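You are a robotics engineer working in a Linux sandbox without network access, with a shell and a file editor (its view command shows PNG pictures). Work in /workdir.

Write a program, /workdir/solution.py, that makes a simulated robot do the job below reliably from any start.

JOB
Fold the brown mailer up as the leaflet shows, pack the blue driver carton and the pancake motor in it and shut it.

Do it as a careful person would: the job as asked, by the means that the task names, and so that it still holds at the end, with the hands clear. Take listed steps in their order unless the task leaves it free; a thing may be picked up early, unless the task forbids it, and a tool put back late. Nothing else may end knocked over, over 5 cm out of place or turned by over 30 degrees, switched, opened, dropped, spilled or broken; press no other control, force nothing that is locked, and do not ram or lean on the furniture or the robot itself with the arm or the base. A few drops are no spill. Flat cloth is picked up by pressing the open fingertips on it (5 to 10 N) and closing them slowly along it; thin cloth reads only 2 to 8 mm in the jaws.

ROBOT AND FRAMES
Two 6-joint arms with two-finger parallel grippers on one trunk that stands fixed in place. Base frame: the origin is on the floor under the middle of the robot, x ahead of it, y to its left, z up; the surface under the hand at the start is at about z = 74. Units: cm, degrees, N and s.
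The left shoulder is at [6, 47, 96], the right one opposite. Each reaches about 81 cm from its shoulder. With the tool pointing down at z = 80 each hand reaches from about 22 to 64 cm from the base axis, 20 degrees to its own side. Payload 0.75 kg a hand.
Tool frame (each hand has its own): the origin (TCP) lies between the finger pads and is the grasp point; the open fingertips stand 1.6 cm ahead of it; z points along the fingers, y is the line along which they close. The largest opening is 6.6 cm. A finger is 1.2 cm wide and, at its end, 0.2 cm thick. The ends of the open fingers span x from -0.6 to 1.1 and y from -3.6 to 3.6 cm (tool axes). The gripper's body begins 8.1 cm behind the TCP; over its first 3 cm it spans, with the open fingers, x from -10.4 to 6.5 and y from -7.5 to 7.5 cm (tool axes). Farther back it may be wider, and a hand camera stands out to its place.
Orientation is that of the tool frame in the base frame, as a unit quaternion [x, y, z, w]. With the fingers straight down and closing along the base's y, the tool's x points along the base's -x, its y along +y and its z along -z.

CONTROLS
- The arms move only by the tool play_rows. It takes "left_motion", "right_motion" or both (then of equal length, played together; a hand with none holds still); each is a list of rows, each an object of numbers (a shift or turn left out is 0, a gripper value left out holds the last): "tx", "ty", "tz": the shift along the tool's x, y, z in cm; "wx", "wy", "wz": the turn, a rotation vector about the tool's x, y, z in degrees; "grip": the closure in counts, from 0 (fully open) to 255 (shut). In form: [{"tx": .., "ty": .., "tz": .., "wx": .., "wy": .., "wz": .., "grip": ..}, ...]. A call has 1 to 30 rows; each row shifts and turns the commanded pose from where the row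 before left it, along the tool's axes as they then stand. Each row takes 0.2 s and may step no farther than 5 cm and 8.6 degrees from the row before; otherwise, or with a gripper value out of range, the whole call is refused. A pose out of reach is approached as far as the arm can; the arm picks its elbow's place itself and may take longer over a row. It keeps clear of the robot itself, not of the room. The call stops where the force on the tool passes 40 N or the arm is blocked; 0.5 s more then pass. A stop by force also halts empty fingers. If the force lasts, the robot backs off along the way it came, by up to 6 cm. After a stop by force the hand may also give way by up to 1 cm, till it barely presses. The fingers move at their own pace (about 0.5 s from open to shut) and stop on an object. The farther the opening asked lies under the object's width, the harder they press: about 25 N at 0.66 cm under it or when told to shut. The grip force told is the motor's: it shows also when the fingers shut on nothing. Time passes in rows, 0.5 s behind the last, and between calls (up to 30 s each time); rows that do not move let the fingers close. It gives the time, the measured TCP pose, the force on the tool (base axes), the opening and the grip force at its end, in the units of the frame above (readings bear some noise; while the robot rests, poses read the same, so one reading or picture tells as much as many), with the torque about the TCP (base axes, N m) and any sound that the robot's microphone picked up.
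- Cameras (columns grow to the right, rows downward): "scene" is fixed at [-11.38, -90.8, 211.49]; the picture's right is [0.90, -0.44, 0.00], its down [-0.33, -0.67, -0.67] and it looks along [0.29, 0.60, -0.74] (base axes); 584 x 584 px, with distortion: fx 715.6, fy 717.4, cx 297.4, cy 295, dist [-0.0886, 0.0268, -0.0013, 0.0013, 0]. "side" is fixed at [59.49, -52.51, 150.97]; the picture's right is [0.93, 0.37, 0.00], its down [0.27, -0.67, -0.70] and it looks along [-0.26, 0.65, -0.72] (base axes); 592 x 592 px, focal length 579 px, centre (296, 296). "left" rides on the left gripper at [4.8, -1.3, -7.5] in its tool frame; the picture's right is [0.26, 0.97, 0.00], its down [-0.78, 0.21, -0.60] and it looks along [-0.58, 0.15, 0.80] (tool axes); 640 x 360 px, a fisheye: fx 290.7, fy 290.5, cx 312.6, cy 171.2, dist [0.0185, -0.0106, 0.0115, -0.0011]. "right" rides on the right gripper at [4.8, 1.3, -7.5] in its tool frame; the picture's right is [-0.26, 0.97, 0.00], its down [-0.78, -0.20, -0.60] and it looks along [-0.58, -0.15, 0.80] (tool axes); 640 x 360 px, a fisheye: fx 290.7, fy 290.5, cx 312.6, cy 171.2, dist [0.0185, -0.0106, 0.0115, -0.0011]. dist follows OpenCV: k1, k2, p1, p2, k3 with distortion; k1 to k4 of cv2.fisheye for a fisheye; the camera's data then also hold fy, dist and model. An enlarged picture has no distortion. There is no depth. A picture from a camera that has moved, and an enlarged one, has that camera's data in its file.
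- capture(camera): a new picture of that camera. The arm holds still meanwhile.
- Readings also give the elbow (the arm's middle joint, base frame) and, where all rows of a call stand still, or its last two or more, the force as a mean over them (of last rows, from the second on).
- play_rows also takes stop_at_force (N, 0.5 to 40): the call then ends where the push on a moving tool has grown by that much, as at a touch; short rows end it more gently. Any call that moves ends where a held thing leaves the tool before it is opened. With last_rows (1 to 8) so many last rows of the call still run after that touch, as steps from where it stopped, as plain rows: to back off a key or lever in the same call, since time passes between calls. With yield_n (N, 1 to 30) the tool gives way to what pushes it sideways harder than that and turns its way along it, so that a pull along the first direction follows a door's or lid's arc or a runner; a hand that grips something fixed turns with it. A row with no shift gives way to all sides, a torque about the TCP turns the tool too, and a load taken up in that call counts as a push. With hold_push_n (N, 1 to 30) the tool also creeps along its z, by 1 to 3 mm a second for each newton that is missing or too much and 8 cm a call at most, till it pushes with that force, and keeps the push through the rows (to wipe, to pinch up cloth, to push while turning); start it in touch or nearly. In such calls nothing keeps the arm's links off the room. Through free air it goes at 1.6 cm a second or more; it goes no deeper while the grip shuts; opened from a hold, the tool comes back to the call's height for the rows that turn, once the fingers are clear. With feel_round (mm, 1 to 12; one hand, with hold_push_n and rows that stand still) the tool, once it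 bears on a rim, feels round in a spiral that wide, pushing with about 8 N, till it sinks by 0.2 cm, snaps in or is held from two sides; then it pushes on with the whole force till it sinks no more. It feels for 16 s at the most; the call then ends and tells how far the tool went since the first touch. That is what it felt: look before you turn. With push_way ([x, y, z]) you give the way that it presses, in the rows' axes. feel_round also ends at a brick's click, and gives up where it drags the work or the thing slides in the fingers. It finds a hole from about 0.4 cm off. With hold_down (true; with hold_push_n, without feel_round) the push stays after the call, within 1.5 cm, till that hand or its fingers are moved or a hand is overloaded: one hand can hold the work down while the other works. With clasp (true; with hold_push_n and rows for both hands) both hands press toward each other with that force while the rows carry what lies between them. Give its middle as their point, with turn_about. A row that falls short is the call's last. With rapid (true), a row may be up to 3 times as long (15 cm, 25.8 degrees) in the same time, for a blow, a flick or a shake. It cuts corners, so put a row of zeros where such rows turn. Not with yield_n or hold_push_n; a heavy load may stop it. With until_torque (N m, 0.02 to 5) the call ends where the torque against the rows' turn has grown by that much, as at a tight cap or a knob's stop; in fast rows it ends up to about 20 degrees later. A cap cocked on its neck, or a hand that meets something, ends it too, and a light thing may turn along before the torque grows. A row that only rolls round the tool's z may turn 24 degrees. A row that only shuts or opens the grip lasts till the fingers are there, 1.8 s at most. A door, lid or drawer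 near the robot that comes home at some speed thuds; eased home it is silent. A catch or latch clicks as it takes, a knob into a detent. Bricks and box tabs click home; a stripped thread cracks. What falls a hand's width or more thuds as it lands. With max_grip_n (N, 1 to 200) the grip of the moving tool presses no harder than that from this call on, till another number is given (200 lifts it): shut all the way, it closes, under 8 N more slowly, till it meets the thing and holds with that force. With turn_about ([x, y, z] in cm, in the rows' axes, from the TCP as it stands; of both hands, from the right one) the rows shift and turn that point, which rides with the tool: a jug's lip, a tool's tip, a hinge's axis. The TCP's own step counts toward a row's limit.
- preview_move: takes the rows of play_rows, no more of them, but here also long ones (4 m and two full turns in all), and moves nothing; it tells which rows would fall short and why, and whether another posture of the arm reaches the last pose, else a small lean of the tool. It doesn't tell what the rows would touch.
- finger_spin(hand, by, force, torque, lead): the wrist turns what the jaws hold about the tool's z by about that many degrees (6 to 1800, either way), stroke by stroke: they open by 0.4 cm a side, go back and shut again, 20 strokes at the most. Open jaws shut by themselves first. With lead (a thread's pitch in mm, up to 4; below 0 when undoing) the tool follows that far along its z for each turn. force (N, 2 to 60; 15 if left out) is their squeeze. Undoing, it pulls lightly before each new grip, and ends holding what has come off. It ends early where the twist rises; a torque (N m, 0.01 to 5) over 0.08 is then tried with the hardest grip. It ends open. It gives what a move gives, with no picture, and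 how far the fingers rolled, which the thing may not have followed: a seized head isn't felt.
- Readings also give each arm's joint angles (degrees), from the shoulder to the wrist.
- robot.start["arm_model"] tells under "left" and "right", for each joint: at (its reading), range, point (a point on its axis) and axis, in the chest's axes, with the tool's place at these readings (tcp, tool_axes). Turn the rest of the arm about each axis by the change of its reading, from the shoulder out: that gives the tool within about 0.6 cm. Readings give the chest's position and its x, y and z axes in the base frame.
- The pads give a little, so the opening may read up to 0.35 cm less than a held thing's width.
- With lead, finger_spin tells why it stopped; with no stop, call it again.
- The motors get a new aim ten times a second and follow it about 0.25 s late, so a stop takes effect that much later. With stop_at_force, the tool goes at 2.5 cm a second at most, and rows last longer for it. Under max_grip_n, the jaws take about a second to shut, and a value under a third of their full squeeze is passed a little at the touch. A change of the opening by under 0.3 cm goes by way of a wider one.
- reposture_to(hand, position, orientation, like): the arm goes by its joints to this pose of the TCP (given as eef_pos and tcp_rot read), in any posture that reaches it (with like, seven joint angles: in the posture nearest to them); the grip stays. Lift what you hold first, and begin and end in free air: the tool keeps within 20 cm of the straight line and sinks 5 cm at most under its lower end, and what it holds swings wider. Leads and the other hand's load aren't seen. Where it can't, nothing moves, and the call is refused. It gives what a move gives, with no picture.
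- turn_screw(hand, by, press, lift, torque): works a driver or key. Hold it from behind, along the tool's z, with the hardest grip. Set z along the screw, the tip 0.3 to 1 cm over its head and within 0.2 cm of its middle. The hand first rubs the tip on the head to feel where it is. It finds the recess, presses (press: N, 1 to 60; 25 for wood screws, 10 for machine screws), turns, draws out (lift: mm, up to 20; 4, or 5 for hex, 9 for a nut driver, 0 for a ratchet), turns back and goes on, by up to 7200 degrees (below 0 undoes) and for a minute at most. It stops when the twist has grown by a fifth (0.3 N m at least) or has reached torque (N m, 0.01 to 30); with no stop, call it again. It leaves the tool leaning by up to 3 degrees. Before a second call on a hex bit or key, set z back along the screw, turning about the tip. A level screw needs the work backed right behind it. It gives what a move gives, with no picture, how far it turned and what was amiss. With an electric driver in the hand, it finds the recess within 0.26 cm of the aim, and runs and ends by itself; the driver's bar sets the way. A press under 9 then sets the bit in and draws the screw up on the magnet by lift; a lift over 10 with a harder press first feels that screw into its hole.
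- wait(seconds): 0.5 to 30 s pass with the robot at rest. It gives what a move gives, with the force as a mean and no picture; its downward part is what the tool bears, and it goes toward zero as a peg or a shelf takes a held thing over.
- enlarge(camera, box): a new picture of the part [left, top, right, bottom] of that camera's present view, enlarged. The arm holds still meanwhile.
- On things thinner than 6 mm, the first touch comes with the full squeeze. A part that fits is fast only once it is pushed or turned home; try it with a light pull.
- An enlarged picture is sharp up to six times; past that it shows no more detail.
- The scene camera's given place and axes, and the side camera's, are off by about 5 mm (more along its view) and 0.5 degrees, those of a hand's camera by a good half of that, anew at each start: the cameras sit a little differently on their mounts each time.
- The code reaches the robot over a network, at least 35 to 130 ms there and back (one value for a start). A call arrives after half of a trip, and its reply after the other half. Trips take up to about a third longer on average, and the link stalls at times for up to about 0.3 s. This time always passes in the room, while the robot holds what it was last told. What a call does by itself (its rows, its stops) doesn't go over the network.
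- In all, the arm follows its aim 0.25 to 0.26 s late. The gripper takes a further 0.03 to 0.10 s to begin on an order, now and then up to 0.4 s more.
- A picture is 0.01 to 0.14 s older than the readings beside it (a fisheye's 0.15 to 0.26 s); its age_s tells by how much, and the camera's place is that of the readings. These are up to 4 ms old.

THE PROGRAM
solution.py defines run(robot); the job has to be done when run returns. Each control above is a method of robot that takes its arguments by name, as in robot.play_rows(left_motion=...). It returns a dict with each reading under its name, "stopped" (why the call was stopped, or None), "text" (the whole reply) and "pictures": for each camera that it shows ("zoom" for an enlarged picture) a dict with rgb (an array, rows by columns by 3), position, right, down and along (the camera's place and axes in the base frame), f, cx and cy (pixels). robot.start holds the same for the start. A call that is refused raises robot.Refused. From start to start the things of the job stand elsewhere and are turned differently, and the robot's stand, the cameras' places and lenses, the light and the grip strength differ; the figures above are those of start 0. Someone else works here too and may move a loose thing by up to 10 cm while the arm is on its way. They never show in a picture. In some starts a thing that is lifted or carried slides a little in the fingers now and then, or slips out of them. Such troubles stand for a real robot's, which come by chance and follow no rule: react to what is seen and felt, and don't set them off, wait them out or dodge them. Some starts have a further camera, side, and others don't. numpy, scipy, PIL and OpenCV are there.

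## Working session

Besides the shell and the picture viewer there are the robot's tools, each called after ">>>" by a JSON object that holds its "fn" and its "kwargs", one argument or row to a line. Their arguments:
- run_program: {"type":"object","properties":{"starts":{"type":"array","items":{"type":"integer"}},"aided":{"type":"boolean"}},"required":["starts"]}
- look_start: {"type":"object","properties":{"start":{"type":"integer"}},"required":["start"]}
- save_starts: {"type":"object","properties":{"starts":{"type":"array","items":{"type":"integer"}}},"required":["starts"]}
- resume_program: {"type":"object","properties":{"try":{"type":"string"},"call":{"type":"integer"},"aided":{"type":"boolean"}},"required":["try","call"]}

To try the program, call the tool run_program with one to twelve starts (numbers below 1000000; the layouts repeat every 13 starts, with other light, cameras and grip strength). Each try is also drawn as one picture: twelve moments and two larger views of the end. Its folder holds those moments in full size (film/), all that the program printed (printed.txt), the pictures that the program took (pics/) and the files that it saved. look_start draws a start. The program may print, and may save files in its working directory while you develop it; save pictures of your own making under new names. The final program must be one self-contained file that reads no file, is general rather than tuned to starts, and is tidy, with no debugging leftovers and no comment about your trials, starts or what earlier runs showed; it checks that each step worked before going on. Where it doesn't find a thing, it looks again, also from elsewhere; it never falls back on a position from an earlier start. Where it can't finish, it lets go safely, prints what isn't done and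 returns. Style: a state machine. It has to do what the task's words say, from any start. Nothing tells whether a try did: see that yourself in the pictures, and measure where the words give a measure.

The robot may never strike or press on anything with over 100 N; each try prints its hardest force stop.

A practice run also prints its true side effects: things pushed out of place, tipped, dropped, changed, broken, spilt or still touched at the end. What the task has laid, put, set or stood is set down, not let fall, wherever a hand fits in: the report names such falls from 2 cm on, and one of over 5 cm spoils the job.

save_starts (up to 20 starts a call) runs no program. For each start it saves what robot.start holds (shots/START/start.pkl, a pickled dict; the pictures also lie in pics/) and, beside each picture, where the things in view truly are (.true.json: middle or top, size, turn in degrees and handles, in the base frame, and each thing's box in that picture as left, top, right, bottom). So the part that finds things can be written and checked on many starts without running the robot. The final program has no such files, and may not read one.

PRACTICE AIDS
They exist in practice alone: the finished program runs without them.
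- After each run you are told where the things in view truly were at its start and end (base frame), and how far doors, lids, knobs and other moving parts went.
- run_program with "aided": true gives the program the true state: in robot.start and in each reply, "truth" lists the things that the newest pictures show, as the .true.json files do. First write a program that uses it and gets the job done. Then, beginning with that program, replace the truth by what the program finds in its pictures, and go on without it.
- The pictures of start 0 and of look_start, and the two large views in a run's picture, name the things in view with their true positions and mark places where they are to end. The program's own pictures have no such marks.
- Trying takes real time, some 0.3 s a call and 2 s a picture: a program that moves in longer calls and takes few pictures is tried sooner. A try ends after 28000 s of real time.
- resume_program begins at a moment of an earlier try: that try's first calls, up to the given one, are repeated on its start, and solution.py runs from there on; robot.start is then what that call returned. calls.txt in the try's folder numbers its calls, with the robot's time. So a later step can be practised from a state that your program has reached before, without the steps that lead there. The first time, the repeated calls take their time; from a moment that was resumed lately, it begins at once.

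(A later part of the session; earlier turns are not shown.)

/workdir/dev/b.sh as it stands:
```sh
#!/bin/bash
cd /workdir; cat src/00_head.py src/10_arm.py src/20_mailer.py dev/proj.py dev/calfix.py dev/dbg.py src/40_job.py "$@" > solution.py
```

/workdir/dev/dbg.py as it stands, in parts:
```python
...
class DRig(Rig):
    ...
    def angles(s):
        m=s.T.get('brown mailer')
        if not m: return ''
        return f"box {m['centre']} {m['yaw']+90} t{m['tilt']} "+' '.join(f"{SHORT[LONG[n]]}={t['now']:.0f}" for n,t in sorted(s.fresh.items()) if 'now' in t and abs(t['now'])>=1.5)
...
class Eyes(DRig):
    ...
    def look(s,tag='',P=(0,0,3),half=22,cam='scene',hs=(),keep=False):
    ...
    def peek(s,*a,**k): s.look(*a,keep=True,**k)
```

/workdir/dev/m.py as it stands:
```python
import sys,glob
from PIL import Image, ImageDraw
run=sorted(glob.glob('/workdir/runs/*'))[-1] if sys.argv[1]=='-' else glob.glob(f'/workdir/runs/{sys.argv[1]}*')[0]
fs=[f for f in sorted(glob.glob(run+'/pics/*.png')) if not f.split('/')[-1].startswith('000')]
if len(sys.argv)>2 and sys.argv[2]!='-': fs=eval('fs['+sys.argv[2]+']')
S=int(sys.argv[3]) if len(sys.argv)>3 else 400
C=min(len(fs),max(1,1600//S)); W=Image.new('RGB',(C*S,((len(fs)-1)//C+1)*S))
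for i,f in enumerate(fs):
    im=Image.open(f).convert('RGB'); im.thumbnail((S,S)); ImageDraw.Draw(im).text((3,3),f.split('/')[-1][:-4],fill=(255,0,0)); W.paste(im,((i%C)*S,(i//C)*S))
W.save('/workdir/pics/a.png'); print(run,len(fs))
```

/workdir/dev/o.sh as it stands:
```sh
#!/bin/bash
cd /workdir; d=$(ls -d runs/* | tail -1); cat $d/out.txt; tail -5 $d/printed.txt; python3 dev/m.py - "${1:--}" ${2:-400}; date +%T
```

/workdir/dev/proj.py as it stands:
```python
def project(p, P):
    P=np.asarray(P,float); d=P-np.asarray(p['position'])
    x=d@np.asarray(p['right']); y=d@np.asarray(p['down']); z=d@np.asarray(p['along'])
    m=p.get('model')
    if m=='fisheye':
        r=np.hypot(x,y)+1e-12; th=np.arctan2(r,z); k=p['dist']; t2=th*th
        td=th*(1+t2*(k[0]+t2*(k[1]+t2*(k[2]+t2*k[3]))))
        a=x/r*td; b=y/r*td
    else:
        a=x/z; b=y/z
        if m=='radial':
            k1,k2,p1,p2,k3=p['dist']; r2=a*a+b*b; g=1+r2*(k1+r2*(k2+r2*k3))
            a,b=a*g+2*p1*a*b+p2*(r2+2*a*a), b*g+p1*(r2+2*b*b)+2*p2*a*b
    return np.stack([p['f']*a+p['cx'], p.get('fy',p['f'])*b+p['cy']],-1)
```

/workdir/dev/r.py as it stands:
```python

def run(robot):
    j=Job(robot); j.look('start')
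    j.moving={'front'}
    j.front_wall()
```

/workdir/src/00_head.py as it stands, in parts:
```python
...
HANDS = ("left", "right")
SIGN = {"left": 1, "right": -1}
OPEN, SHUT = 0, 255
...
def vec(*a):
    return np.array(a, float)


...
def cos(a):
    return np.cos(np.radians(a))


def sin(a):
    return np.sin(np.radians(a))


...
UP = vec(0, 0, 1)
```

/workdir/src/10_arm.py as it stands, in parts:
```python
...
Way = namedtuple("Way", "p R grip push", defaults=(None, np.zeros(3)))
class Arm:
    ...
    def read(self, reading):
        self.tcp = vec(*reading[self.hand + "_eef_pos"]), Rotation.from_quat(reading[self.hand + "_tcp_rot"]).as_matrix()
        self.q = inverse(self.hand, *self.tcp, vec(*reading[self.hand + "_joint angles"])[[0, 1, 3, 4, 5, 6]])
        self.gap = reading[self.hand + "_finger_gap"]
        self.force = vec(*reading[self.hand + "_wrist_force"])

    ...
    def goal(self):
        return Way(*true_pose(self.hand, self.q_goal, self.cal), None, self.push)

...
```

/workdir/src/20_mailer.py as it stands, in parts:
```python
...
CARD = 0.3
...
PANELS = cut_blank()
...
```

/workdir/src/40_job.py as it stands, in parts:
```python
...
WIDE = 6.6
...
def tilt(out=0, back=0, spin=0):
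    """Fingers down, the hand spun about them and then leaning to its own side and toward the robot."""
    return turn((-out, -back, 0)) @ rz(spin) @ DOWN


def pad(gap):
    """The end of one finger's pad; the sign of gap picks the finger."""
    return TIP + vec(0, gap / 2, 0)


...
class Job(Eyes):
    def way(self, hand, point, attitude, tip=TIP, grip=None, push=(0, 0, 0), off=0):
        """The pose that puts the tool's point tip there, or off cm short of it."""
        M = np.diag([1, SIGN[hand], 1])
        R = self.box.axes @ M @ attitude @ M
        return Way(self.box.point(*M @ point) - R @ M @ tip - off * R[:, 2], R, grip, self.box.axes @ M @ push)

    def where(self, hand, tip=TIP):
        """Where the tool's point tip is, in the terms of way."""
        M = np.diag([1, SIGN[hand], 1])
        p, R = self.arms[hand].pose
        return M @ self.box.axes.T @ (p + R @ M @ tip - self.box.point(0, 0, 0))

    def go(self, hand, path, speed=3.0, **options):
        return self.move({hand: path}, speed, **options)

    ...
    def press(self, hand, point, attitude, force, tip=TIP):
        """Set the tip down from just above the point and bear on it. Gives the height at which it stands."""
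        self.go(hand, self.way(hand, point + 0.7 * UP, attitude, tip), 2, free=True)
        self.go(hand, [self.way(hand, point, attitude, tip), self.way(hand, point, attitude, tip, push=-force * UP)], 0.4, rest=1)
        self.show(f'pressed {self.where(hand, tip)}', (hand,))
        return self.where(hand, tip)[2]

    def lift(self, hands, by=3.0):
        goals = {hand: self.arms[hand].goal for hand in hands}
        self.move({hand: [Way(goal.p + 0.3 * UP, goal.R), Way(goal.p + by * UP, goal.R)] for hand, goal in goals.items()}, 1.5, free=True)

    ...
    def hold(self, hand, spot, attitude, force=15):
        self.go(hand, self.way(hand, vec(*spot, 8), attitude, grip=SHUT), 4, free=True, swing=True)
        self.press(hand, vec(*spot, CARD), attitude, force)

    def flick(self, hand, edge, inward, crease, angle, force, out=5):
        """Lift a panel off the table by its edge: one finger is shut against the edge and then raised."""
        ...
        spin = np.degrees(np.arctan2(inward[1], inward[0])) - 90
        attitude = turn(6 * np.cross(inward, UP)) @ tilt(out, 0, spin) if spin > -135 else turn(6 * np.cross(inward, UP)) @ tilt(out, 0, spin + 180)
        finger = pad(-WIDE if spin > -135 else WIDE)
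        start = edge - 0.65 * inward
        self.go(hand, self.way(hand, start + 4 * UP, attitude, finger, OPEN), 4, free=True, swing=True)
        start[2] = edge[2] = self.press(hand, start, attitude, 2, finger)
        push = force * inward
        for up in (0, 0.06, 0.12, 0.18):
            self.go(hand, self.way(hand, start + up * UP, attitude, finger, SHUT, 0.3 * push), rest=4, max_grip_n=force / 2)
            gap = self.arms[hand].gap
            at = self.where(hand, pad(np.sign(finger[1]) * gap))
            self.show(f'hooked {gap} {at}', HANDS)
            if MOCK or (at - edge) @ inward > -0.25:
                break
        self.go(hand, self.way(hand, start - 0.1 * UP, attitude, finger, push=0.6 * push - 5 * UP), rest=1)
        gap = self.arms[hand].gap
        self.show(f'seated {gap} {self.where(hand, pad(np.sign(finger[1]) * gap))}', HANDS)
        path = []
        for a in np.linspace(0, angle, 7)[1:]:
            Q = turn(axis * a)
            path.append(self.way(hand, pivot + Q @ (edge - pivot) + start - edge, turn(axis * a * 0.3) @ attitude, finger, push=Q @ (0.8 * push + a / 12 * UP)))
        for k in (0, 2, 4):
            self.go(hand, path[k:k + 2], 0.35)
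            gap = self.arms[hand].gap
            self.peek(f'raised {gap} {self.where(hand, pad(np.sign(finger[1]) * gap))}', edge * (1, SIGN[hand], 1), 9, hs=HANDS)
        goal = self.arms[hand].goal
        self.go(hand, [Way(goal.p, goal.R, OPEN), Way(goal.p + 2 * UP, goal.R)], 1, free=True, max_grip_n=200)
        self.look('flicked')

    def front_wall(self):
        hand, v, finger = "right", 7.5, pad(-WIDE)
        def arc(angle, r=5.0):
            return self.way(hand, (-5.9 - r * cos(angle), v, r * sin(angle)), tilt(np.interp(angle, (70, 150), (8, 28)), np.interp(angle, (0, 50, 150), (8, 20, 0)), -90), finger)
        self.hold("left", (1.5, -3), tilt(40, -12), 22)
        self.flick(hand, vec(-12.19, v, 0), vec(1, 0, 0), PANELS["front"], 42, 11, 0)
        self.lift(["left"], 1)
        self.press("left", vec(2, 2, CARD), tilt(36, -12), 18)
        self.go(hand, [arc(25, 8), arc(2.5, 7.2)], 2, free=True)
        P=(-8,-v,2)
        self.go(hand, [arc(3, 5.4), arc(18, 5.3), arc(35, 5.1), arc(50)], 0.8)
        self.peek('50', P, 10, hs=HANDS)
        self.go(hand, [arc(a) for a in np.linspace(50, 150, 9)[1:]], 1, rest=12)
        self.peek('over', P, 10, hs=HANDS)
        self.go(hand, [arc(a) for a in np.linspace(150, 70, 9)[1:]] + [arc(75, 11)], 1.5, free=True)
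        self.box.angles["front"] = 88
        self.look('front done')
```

```bash
cd /workdir && python3 - <<'E'
s=open('src/40_job.py').read()
a=s.index("        for k in (0, 2, 4):"); b=s.index("        goal = self.arms[hand].goal\n        self.go(hand, [Way(goal.p, goal.R, OPEN)")
s=s[:a]+"        self.go(hand, path, 0.35)\n"+s[b:]
s=s.replace("a / 12 * UP","min(4, a / 4) * UP")
a=s.index("    def front_wall(");
s=s[:a]+'''    def front_wall(self):
        hand, finger = "right", pad(-WIDE)
        def arc(angle, r=5.0, push=0, v=7.5):
            return self.way(hand, (-5.9 - r * cos(angle), v, r * sin(angle)), tilt(np.interp(angle, (70, 150), (8, 28)), np.interp(angle, (0, 50, 150), (8, 20, 0)), -90), finger,
                            push=push * vec(sin(angle), 0, cos(angle)))
        self.hold("left", (0, -3), tilt(40, -16), 15)
        self.flick(hand, vec(-12.19, 7.5, 0), vec(1, 0, 0), PANELS["front"], 33, 11, 0)
        self.go(hand, [arc(25, 8), arc(2.5, 7.2)], 2, free=True)
        P=(-8,-7,2)
        self.go(hand, [arc(2.5, 5.7), arc(21, 5.5, 3), arc(44, 5.3, 4)], 0.6)
        self.peek('44', P, 10, hs=HANDS)
        self.go(hand, [arc(60, 5, 4), arc(75, 5, 4)], 1)
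        self.peek('75', P, 10, hs=HANDS)
        self.go(hand, [arc(55), arc(35, 5.2), arc(25, 6.5)], 1.5, free=True)
        self.lift(["left"], 1)
        self.look('half')
        self.press("left", vec(3.5, 2, CARD), tilt(36, -12), 15)
        self.go(hand, [arc(a, 5, 4, 6) for a in np.linspace(40, 150, 10)], 1, rest=12)
        self.peek('over', P, 10, hs=HANDS)
        self.go(hand, [arc(a, v=6) for a in np.linspace(150, 70, 9)[1:]] + [arc(75, 11)], 1.5, free=True)
        self.box.angles["front"] = 88
        self.look('front done')
'''
open('src/40_job.py','w').write(s)
E
dev/b.sh dev/r.py && python3 dev/mock.py
```

```text
11 front_wall:543 [ 65  38  95  -1  36 -45] r rail-stand 1.0
time 48 calls 20
```

>>> {"fn": "resume_program", "kwargs": {
  "try": "020_start7",
  "call": 6,
  "aided": true
}}

```text
start 7: the program ran to its end; ended at 61 s after 27 calls; force stops 0; side effects: spares box is still touched; picture: runs/028_start7/film.png
truly, at the start (base frame, cm): brown mailer middle [30.1, 9.2, 74.1], turned -80.0 degrees; blue driver carton middle [46.9, 43.0, 74.9], turned -20.0 degrees; brown mailer inside top [30.5, 9.3, 74.3], turned -80.0 degrees; pancake motor middle [35.3, -25.2, 74.9], turned -84.0 degrees; brown mailer left lid wing middle [45.8, 23.3, 74.1], turned to 0.0 degrees (shut 90.0, open 0.0); brown mailer right outer wall middle [32.4, -3.6, 74.1], turned to -0.0 degrees (shut 90.0, open 0.0); brown mailer right front ear middle [23.5, -4.3, 74.1], turned to -0.0 degrees (shut 90.0, open 0.0); brown mailer right wall top middle [33.0, -7.0, 74.1], turned to 0.0 degrees (shut 90.0, open 0.0); brown mailer left back ear middle [36.7, 22.7, 74.1], turned to 0.0 degrees (shut 90.0, open 0.0); brown mailer right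 inner wall middle [33.7, -10.4, 74.1], turned to 0.0 degrees (shut 90.0, open 0.0); brown mailer front wall middle [21.2, 7.6, 74.1], turned to 0.0 degrees (shut 90.0, open 0.0); brown mailer right back ear middle [41.0, -1.1, 74.1], turned to 0.0 degrees (shut 90.0, open 0.0); brown mailer left inner wall middle [26.5, 28.8, 74.1], turned to 0.0 degrees (shut 90.0, open 0.0); brown mailer left wall top middle [27.2, 25.4, 74.1], turned to 0.0 degrees (shut 90.0, open 0.0); brown mailer back wall middle [39.0, 10.8, 74.1], turned to -0.0 degrees (shut 90.0, open 0.0); brown mailer left outer wall middle [27.8, 22.0, 74.1], turned to -0.0 degrees (shut 90.0, open 0.0)
truly, at the end (base frame, cm): brown mailer middle [34.3, 8.6, 74.1], turned -70.0 degrees; blue driver carton middle [46.9, 43.0, 74.9], turned -20.0 degrees; brown mailer inside top [34.7, 8.8, 74.3], turned -70.0 degrees; pancake motor middle [35.3, -25.2, 74.9], turned -84.0 degrees; brown mailer back wall middle [42.8, 11.7, 74.1], turned to 0.0 degrees (shut 90.0, open 0.0); brown mailer left back ear middle [38.6, 23.1, 74.2], turned to 0.1 degrees (shut 90.0, open 0.0); brown mailer left outer wall middle [29.9, 20.9, 74.2], turned to 0.1 degrees (shut 90.0, open 0.0); brown mailer front wall middle [25.8, 5.6, 74.2], turned to 1.0 degrees (shut 90.0, open 0.0); brown mailer right front ear middle [30.1, -5.8, 74.2], turned to 0.0 degrees (shut 90.0, open 0.0); brown mailer lid middle [51.2, 14.8, 74.2], turned to -0.0 degrees (shut 90.0, open 0.0); brown mailer left wall top middle [28.7, 24.1, 74.2], turned to 0.3 degrees (shut 90.0, open 0.0); brown mailer right outer wall middle [38.8, -3.6, 74.2], turned to 0.3 degrees (shut 90.0, open 0.0); brown mailer right back ear middle [46.8, 0.3, 74.2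], turned to 0.2 degrees (shut 90.0, open 0.0); brown mailer left lid wing middle [47.5, 25.2, 74.2], turned to 0.0 degrees (shut 90.0, open 0.0); brown mailer left front ear middle [21.8, 17.0, 74.2], turned to 0.0 degrees (shut 90.0, open 0.0); brown mailer right wall top middle [40.0, -6.8, 74.2], turned to 0.2 degrees (shut 90.0, open 0.0)
truly, parts that move: brown mailer left lid wing turns from 90 (shut) to 0 (open) degrees: 0 at the start, 0 to 0 on the way, 0 at the end; brown mailer right outer wall turns from 90 (shut) to 0 (open) degrees: -0 at the start, -0 to 0.4 on the way, 0.3 at the end; brown mailer right front ear turns from 90 (shut) to 0 (open) degrees: -0 at the start, -0 to -0 on the way, 0 at the end; brown mailer right wall top turns from 90 (shut) to 0 (open) degrees: 0 at the start, 0 to 0.3 on the way, 0.2 at the end; brown mailer left back ear turns from 90 (shut) to 0 (open) degrees: 0 at the start, 0 to 0.1 on the way, 0.1 at the end; brown mailer right inner wall turns from 90 (shut) to 0 (open) degrees: 0 at the start, 0 to 0 on the way, -0 at the end; brown mailer front wall turns from 90 (shut) to 0 (open) degrees: 0 at the start, 0 to 1 on the way, 1 at the end; brown mailer right back ear turns from 90 (shut) to 0 (open) degrees: 0 at the start, 0 to 0.3 on the way, 0.2 at the end
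```

```bash
cd /workdir && dev/o.sh -8: 400
```

```text
[1 15s] start | box [33.7, 8.5, 74.2] 19.0 t0 
[4 21s] pressed [ 0.4  -3.17  0.53] | l e=[ 0.42 -0.02  0.23] F=[-2  4 20] 
[7 28s] pressed [-12.96   7.65   0.03] | r e=[-0.06 -0.16  0.01] F=[ 0 -1 10] 
[8 29s] hooked 4.98 [-12.02   7.77   0.06] | l e=[ 0.44 -0.02  0.22] F=[-2  2 19] | r e=[ 0.1  -0.24 -0.05] F=[-4 -4  1] 
[9 30s] seated 4.54 [-11.97   7.75   0.04] | l e=[0.47 0.   0.22] F=[ 0  1 19] | r e=[-0.07 -0.26  0.  ] F=[ -8 -13  12] 
[12 35s] flicked | box [34.3, 8.7, 74.1] 20.0 t0 
[15 40s] 44 | l e=[0.85 0.22 0.21] F=[ 0  2 19] | r e=[0.83 0.1  0.51] F=[ 6 10 -5] | box [34.3, 8.7, 74.1] 20.0 t0 
[17 42s] 75 | l e=[0.84 0.22 0.21] F=[-1  2 18] | r e=[ 1.07 -0.23  0.5 ] F=[-4 -7  1] | box [34.3, 8.7, 74.1] 20.0 t0 
[20 45s] half | box [34.3, 8.7, 74.1] 20.0 t0 
[22 49s] pressed [3.75 1.89 0.47] | l e=[ 0.26 -0.02  0.17] F=[-3  3 20] 
[25 57s] over | l e=[ 0.27 -0.02  0.17] F=[-4  4 22] | r e=[ 0.43 -0.41 -0.42] F=[-8 -8  2] | box [34.3, 8.7, 74.1] 20.0 t0 
[27 61s] front done | box [34.3, 8.6, 74.1] 20.0 t0 
/workdir/runs/028_start7 8
19:41:30
```

```bash
cd /workdir && cp src/40_job.py /tmp/keep.py && python3 - <<'E'
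s=open('src/40_job.py').read()
s=s.replace("        self.go(hand, path, 0.35)\n","""        for w in path:
            self.go(hand, w, 0.35)
            gap = self.arms[hand].gap
            self.peek(f'raised {gap} {self.where(hand, pad(np.sign(finger[1]) * gap))}', (-11.5,-7.5,1.5), 4.5, 'side', hs=HANDS)
""")
s=s.replace("np.linspace(0, angle, 7)[1:]","np.linspace(0, angle, 9)[1:]")
s=s.replace("        self.go(hand, [arc(25, 8), arc(2.5, 7.2)], 2, free=True)\n","        return\n")
open('src/40_job.py','w').write(s)
E
sed -i "s/j.look('start')/j.look('start',cam='side')/" dev/r.py; dev/b.sh dev/r.py; cp /tmp/keep.py src/40_job.py
```

```text
(no output)
```

>>> {"fn": "resume_program", "kwargs": {
  "try": "020_start7",
  "call": 6,
  "aided": true
}}

```text
start 7: the program ran to its end; ended at 42 s after 27 calls; force stops 0; side effects: spares box is still touched; picture: runs/029_start7/film.png
truly, at the start (base frame, cm): brown mailer middle [30.1, 9.2, 74.1], turned -80.0 degrees; blue driver carton middle [46.9, 43.0, 74.9], turned -20.0 degrees; brown mailer inside top [30.5, 9.3, 74.3], turned -80.0 degrees; pancake motor middle [35.3, -25.2, 74.9], turned -84.0 degrees; brown mailer left lid wing middle [45.8, 23.3, 74.1], turned to 0.0 degrees (shut 90.0, open 0.0); brown mailer right outer wall middle [32.4, -3.6, 74.1], turned to -0.0 degrees (shut 90.0, open 0.0); brown mailer right front ear middle [23.5, -4.3, 74.1], turned to -0.0 degrees (shut 90.0, open 0.0); brown mailer right wall top middle [33.0, -7.0, 74.1], turned to 0.0 degrees (shut 90.0, open 0.0); brown mailer left back ear middle [36.7, 22.7, 74.1], turned to 0.0 degrees (shut 90.0, open 0.0); brown mailer right inner wall middle [33.7, -10.4, 74.1], turned to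 0.0 degrees (shut 90.0, open 0.0); brown mailer front wall middle [21.2, 7.6, 74.1], turned to 0.0 degrees (shut 90.0, open 0.0); brown mailer right back ear middle [41.0, -1.1, 74.1], turned to 0.0 degrees (shut 90.0, open 0.0); brown mailer left inner wall middle [26.5, 28.8, 74.1], turned to 0.0 degrees (shut 90.0, open 0.0); brown mailer left wall top middle [27.2, 25.4, 74.1], turned to 0.0 degrees (shut 90.0, open 0.0); brown mailer back wall middle [39.0, 10.8, 74.1], turned to -0.0 degrees (shut 90.0, open 0.0); brown mailer left outer wall middle [27.8, 22.0, 74.1], turned to -0.0 degrees (shut 90.0, open 0.0)
truly, at the end (base frame, cm): brown mailer middle [34.2, 8.8, 74.1], turned -70.0 degrees; blue driver carton middle [46.9, 43.0, 74.9], turned -20.0 degrees; brown mailer inside top [34.6, 8.9, 74.3], turned -70.0 degrees; pancake motor middle [35.3, -25.2, 74.9], turned -84.0 degrees; brown mailer back wall middle [42.7, 11.9, 74.2], turned to 0.0 degrees (shut 90.0, open 0.0); brown mailer right front ear middle [30.0, -5.6, 74.2], turned to 0.0 degrees (shut 90.0, open 0.0); brown mailer front wall middle [25.7, 5.7, 74.2], turned to 0.0 degrees (shut 90.0, open 0.0); brown mailer right outer wall middle [38.6, -3.4, 74.2], turned to 0.2 degrees (shut 90.0, open 0.0); brown mailer right back ear middle [46.7, 0.4, 74.2], turned to 0.2 degrees (shut 90.0, open 0.0); brown mailer right wall top middle [39.8, -6.7, 74.2], turned to 0.3 degrees (shut 90.0, open 0.0); brown mailer left outer wall middle [29.8, 21.0, 74.2], turned to 0.2 degrees (shut 90.0, open 0.0); brown mailer left back ear middle [38.5, 23.2, 74.2], turned to 0.0 degrees (shut 90.0, open 0.0); brown mailer lid middle [51.1, 14.9, 74.2], turned to -0.0 degrees (shut 90.0, open 0.0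); brown mailer right inner wall middle [41.0, -9.9, 74.2], turned to -0.0 degrees (shut 90.0, open 0.0); brown mailer left front ear middle [21.7, 17.2, 74.2], turned to 0.0 degrees (shut 90.0, open 0.0); brown mailer left wall top middle [28.6, 24.3, 74.2], turned to 0.4 degrees (shut 90.0, open 0.0)
truly, parts that move: brown mailer left lid wing turns from 90 (shut) to 0 (open) degrees: 0 at the start, 0 to 0 on the way, 0 at the end; brown mailer right outer wall turns from 90 (shut) to 0 (open) degrees: -0 at the start, -0 to 0.2 on the way, 0.2 at the end; brown mailer right front ear turns from 90 (shut) to 0 (open) degrees: -0 at the start, -0 to -0 on the way, 0 at the end; brown mailer right wall top turns from 90 (shut) to 0 (open) degrees: 0 at the start, 0 to 0.3 on the way, 0.3 at the end; brown mailer left back ear turns from 90 (shut) to 0 (open) degrees: 0 at the start, 0 to 0 on the way, 0 at the end; brown mailer right inner wall turns from 90 (shut) to 0 (open) degrees: 0 at the start, 0 to 0 on the way, -0 at the end; brown mailer front wall turns from 90 (shut) to 0 (open) degrees: 0 at the start, 0 to 12.7 on the way, 0 at the end; brown mailer right back ear turns from 90 (shut) to 0 (open) degrees: 0 at the start, 0 to 0.2 on the way, 0.2 at the end
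```

```bash
cd /workdir && dev/o.sh -9:-1 400
```

```text
[1 15s] start | box [33.7, 8.5, 74.2] 19.0 t0 
[4 21s] pressed [ 0.28 -3.15  0.52] | l e=[ 0.3  -0.05  0.22] F=[-3  4 21] 
[7 28s] pressed [-13.02   7.73   0.04] | r e=[-0.11 -0.22  0.01] F=[ 0 -2 10] 
[8 30s] hooked 5.33 [-12.07   7.92   0.09] | l e=[ 0.32 -0.04  0.22] F=[-1  4 21] | r e=[ 0.26 -0.34 -0.02] F=[-4 -1  2] 
[9 30s] seated 4.92 [-12.07   7.87   0.02] | l e=[ 0.35 -0.02  0.22] F=[-4  3 19] | r e=[ 0.05 -0.34 -0.01] F=[ -8 -11  14] 
[11 32s] raised 4.89 [-11.56   7.89   0.68] | l e=[0.61 0.16 0.2 ] F=[-2  3 20] | r e=[ 0.5  -0.21  0.12] F=[-9 -7 -2] | box [34.1, 8.8, 74.1] 20.0 t0 F=6
[13 33s] raised 4.91 [-11.44   7.86   1.11] | l e=[0.69 0.2  0.22] F=[-2  3 21] | r e=[ 0.56 -0.18  0.13] F=[-11 -15   1] | box [34.1, 8.8, 74.1] 20.0 t0 F=10
[15 34s] raised 4.91 [-11.35   7.89   1.42] | l e=[0.72 0.21 0.22] F=[-1  3 19] | r e=[ 0.58 -0.19  0.01] F=[-12 -15   1] | box [34.2, 8.8, 74.1] 20.0 t0 F=13
[17 36s] raised 3.64 [-8.63  8.86  2.23] | l e=[0.76 0.22 0.2 ] F=[-2  4 20] | r e=[ 2.76 -0.55  0.43] F=[-3 -5  0] | box [34.2, 8.8, 74.1] 20.0 t0 
[19 37s] raised 1.23 [-7.26  8.7   2.9 ] | l e=[0.76 0.21 0.2 ] F=[-3  4 19] | r e=[ 2.7  -0.37  0.68] F=[-4 -6  1] | box [34.2, 8.8, 74.1] 20.0 t0 
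[21 38s] raised 0.08 [-6.54  8.71  3.2 ] | l e=[0.76 0.21 0.2 ] F=[-2  4 20] | r e=[ 2.66 -0.38  0.62] F=[-5 -8  2] | box [34.2, 8.8, 74.1] 20.0 t0 
[23 40s] raised 0.08 [-6.44  8.74  3.44] | l e=[0.76 0.21 0.2 ] F=[-2  4 20] | r e=[ 2.58 -0.44  0.53] F=[-6 -9  1] | box [34.2, 8.8, 74.1] 20.0 t0 
[25 41s] raised 0.08 [-6.27  8.81  3.63] | l e=[0.76 0.21 0.2 ] F=[-1  4 21] | r e=[ 2.54 -0.52  0.4 ] F=[-5 -9  2] | box [34.2, 8.8, 74.1] 20.0 t0 
[27 42s] flicked | box [34.2, 8.8, 74.1] 20.0 t0 
/workdir/runs/029_start7 8
19:43:27
```

View /workdir/pics/a.png

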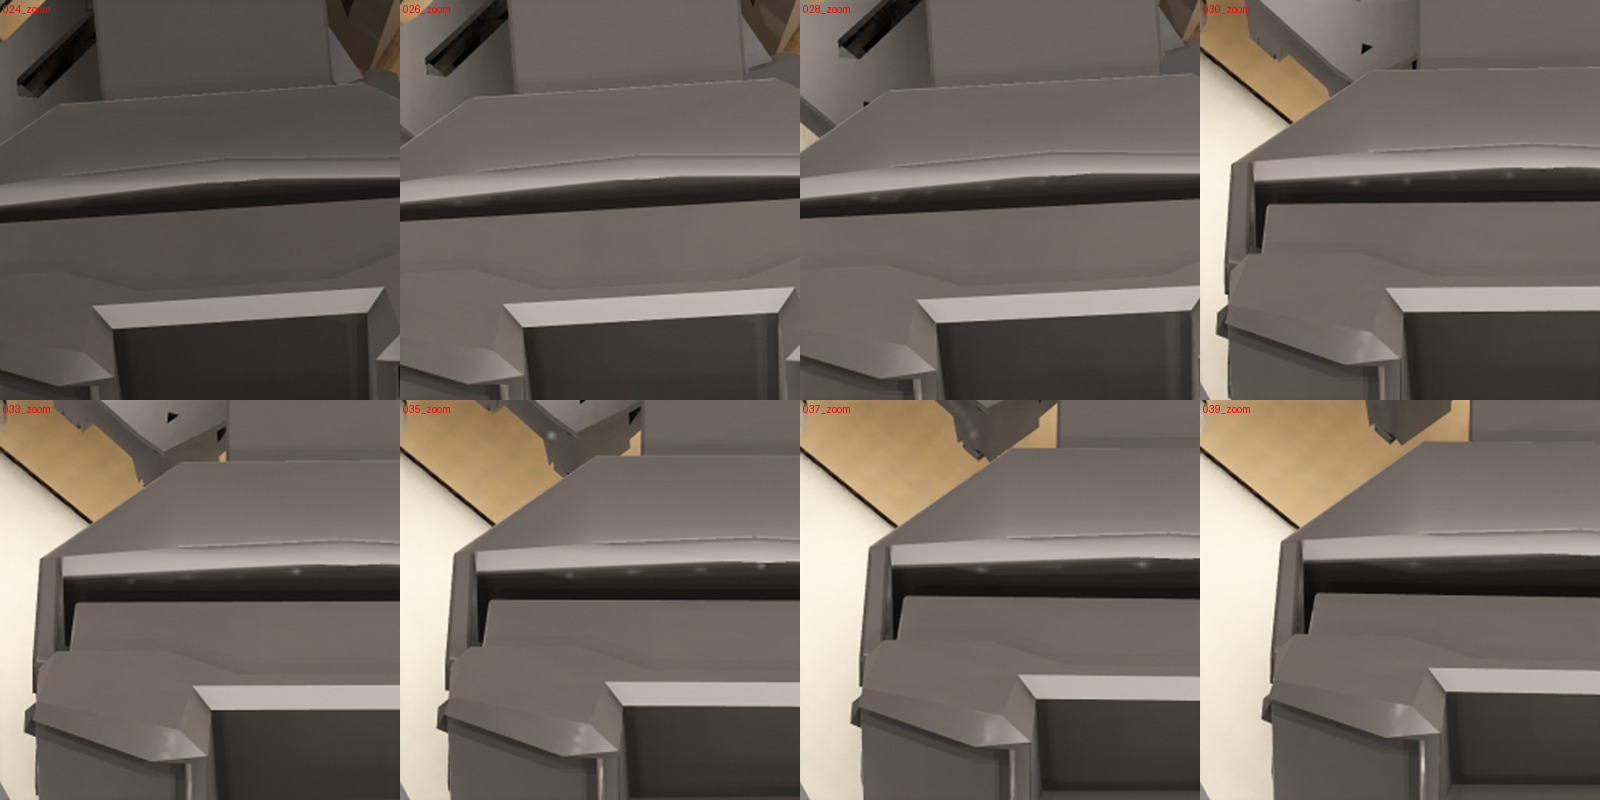

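```bash
cd /workdir && python3 - <<'E'
s=open('src/40_job.py').read()
s=s.replace("        self.go(hand, path, 0.35)\n","""        for k in (0, 2, 4):
            self.go(hand, path[k:k + 2], 0.35)
            gap = self.arms[hand].gap
            self.peek(f'raised {gap} {self.where(hand, pad(np.sign(finger[1]) * gap))}', edge * (1, SIGN[hand], 1), 9, hs=HANDS)
""")
s=s.replace("max_grip_n=force / 2)","max_grip_n=force)").replace('PANELS["front"], 33, 11, 0)','PANELS["front"], 36, 9, 0)')
s=s.replace("SHUT, 0.3 * push","SHUT, 0.4 * push").replace("push=0.6 * push - 5 * UP","push=0.9 * push - 5 * UP").replace("0.8 * push + min(4, a / 4) * UP","1.2 * push + min(3, a / 6) * UP")
s=s.replace('tilt(40, -16), 15)','tilt(40, -16), 18)')
open('src/40_job.py','w').write(s)
E
sed -i "s/j.look('start',cam='side')/j.look('start')/" dev/r.py; dev/b.sh dev/r.py
```

```text
(no output)
```

>>> {"fn": "resume_program", "kwargs": {
  "try": "020_start7",
  "call": 6,
  "aided": true
}}

```text
start 7: the program ran to its end; ended at 63 s after 32 calls; force stops 1, the hardest at 40 N; side effects: spares box is still touched; picture: runs/030_start7/film.png
truly, at the start (base frame, cm): brown mailer middle [30.1, 9.2, 74.1], turned -80.0 degrees; blue driver carton middle [46.9, 43.0, 74.9], turned -20.0 degrees; brown mailer inside top [30.5, 9.3, 74.3], turned -80.0 degrees; pancake motor middle [35.3, -25.2, 74.9], turned -84.0 degrees; brown mailer left lid wing middle [45.8, 23.3, 74.1], turned to 0.0 degrees (shut 90.0, open 0.0); brown mailer right outer wall middle [32.4, -3.6, 74.1], turned to -0.0 degrees (shut 90.0, open 0.0); brown mailer right front ear middle [23.5, -4.3, 74.1], turned to -0.0 degrees (shut 90.0, open 0.0); brown mailer right wall top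 middle [33.0, -7.0, 74.1], turned to 0.0 degrees (shut 90.0, open 0.0); brown mailer left back ear middle [36.7, 22.7, 74.1], turned to 0.0 degrees (shut 90.0, open 0.0); brown mailer right inner wall middle [33.7, -10.4, 74.1], turned to 0.0 degrees (shut 90.0, open 0.0); brown mailer front wall middle [21.2, 7.6, 74.1], turned to 0.0 degrees (shut 90.0, open 0.0); brown mailer right back ear middle [41.0, -1.1, 74.1], turned to 0.0 degrees (shut 90.0, open 0.0); brown mailer left inner wall middle [26.5, 28.8, 74.1], turned to 0.0 degrees (shut 90.0, open 0.0); brown mailer left wall top middle [27.2, 25.4, 74.1], turned to 0.0 degrees (shut 90.0, open 0.0); brown mailer back wall middle [39.0, 10.8, 74.1], turned to -0.0 degrees (shut 90.0, open 0.0); brown mailer left outer wall middle [27.8, 22.0, 74.1], turned to -0.0 degrees (shut 90.0, open 0.0)
truly, at the end (base frame, cm): brown mailer middle [35.0, 8.6, 74.1], turned -68.0 degrees; blue driver carton middle [46.9, 43.0, 74.9], turned -20.0 degrees; brown mailer inside top [35.4, 8.8, 74.3], turned -68.0 degrees; pancake motor middle [35.3, -25.2, 74.9], turned -84.0 degrees; brown mailer back wall middle [43.4, 12.0, 74.1], turned to 0.0 degrees (shut 90.0, open 0.0); brown mailer left back ear middle [38.8, 23.2, 74.2], turned to 0.0 degrees (shut 90.0, open 0.0); brown mailer left outer wall middle [30.2, 20.7, 74.2], turned to 0.0 degrees (shut 90.0, open 0.0); brown mailer front wall middle [26.6, 5.3, 74.2], turned to 0.8 degrees (shut 90.0, open 0.0); brown mailer right front ear middle [31.2, -6.0, 74.2], turned to 0.0 degrees (shut 90.0, open 0.0); brown mailer left wall top middle [28.9, 23.9, 74.2], turned to 0.2 degrees (shut 90.0, open 0.0); brown mailer lid middle [51.7, 15.3, 74.2], turned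 to -0.0 degrees (shut 90.0, open 0.0); brown mailer right outer wall middle [39.8, -3.5, 74.2], turned to 0.0 degrees (shut 90.0, open 0.0); brown mailer left front ear middle [22.2, 16.5, 74.2], turned to 0.0 degrees (shut 90.0, open 0.0); brown mailer right back ear middle [47.8, 0.7, 74.2], turned to 0.2 degrees (shut 90.0, open 0.0); brown mailer left lid wing middle [47.6, 25.5, 74.2], turned to 0.0 degrees (shut 90.0, open 0.0); brown mailer right wall top middle [41.1, -6.7, 74.2], turned to 0.2 degrees (shut 90.0, open 0.0)
truly, parts that move: brown mailer left lid wing turns from 90 (shut) to 0 (open) degrees: 0 at the start, 0 to 0 on the way, 0 at the end; brown mailer right outer wall turns from 90 (shut) to 0 (open) degrees: -0 at the start, -0 to 0.2 on the way, 0 at the end; brown mailer right front ear turns from 90 (shut) to 0 (open) degrees: -0 at the start, -0 to -0 on the way, 0 at the end; brown mailer right wall top turns from 90 (shut) to 0 (open) degrees: 0 at the start, 0 to 0.3 on the way, 0.2 at the end; brown mailer left back ear turns from 90 (shut) to 0 (open) degrees: 0 at the start, 0 to 0 on the way, 0 at the end; brown mailer right inner wall turns from 90 (shut) to 0 (open) degrees: 0 at the start, 0 to 0 on the way, -0 at the end; brown mailer front wall turns from 90 (shut) to 0 (open) degrees: 0 at the start, 0 to 1.1 on the way, 0.8 at the end; brown mailer right back ear turns from 90 (shut) to 0 (open) degrees: 0 at the start, 0 to 0.2 on the way, 0.2 at the end
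```

```bash
cd /workdir && dev/o.sh -9:-1 400
```

```text
[1 15s] start | box [33.7, 8.5, 74.2] 19.0 t0 
[4 21s] pressed [ 0.41 -3.19  0.52] | l e=[ 0.43 -0.04  0.22] F=[-2  3 23] 
[7 28s] pressed [-12.93   7.56   0.01] | r e=[-0.06 -0.1   0.01] F=[-2 -6  6] 
[8 30s] hooked 4.48 [-12.     7.86   0.05] | l e=[ 0.47 -0.02  0.21] F=[-3  2 21] | r e=[-0.09 -0.37 -0.1 ] F=[-5 -4  8] 
[9 30s] seated 3.96 [-11.96   7.85   0.03] | l e=[ 0.48 -0.01  0.21] F=[-2  1 22] | r e=[-0.3  -0.41 -0.05] F=[-11 -13  14] 
STOP 10 stopped in row 3 (left hand): the force on the tool passed its limit at 40 N (the readings are from after the 
[11 32s] raised 2.79 [-11.29   7.72   0.28] | l e=[0. 0. 0.] F=[0 1 1] | r e=[0. 0. 0.] F=[1 3 1] | box [34.4, 8.7, 74.2] 20.0 t0 
[13 34s] raised 0.02 [-6.27  8.96  3.58] | l e=[-0.02 -0.02  0.03] F=[0 1 0] | r e=[ 3.   -0.54  1.08] F=[-5 -9  2] | box [34.5, 8.7, 74.1] 21.0 t0 
[15 36s] raised 0.02 [-5.83  9.13  4.25] | l e=[-0.05 -0.05  0.03] F=[1 0 0] | r e=[ 2.86 -0.76  0.83] F=[-6 -9  2] | box [34.5, 8.7, 74.1] 21.0 t0 
[17 37s] flicked | box [34.5, 8.7, 74.1] 21.0 t0 
[20 42s] 44 | l e=[-0.09 -0.06  0.03] F=[1 0 0] | r e=[0.86 0.11 0.53] F=[ 6  9 -4] | box [34.8, 8.8, 74.1] 22.0 t0 
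[22 44s] 75 | l e=[-0.11 -0.08  0.03] F=[0 0 0] | r e=[ 1.08 -0.2   0.45] F=[-5 -8  1] | box [34.8, 8.8, 74.1] 22.0 t0 
[25 47s] half | box [34.8, 8.8, 74.2] 22.0 t0 
[27 51s] pressed [3.5  1.85 0.49] | l e=[ 0.06 -0.14  0.18] F=[-6  4 22] 
[30 59s] over | l e=[ 0.08 -0.16  0.18] F=[-5  4 24] | r e=[ 0.39 -0.26 -0.44] F=[-7 -7  3] | box [35.0, 8.6, 74.1] 22.0 t0 
[32 63s] front done | box [35.0, 8.6, 74.1] 22.0 t0 
/workdir/runs/030_start7 8
19:46:26
```

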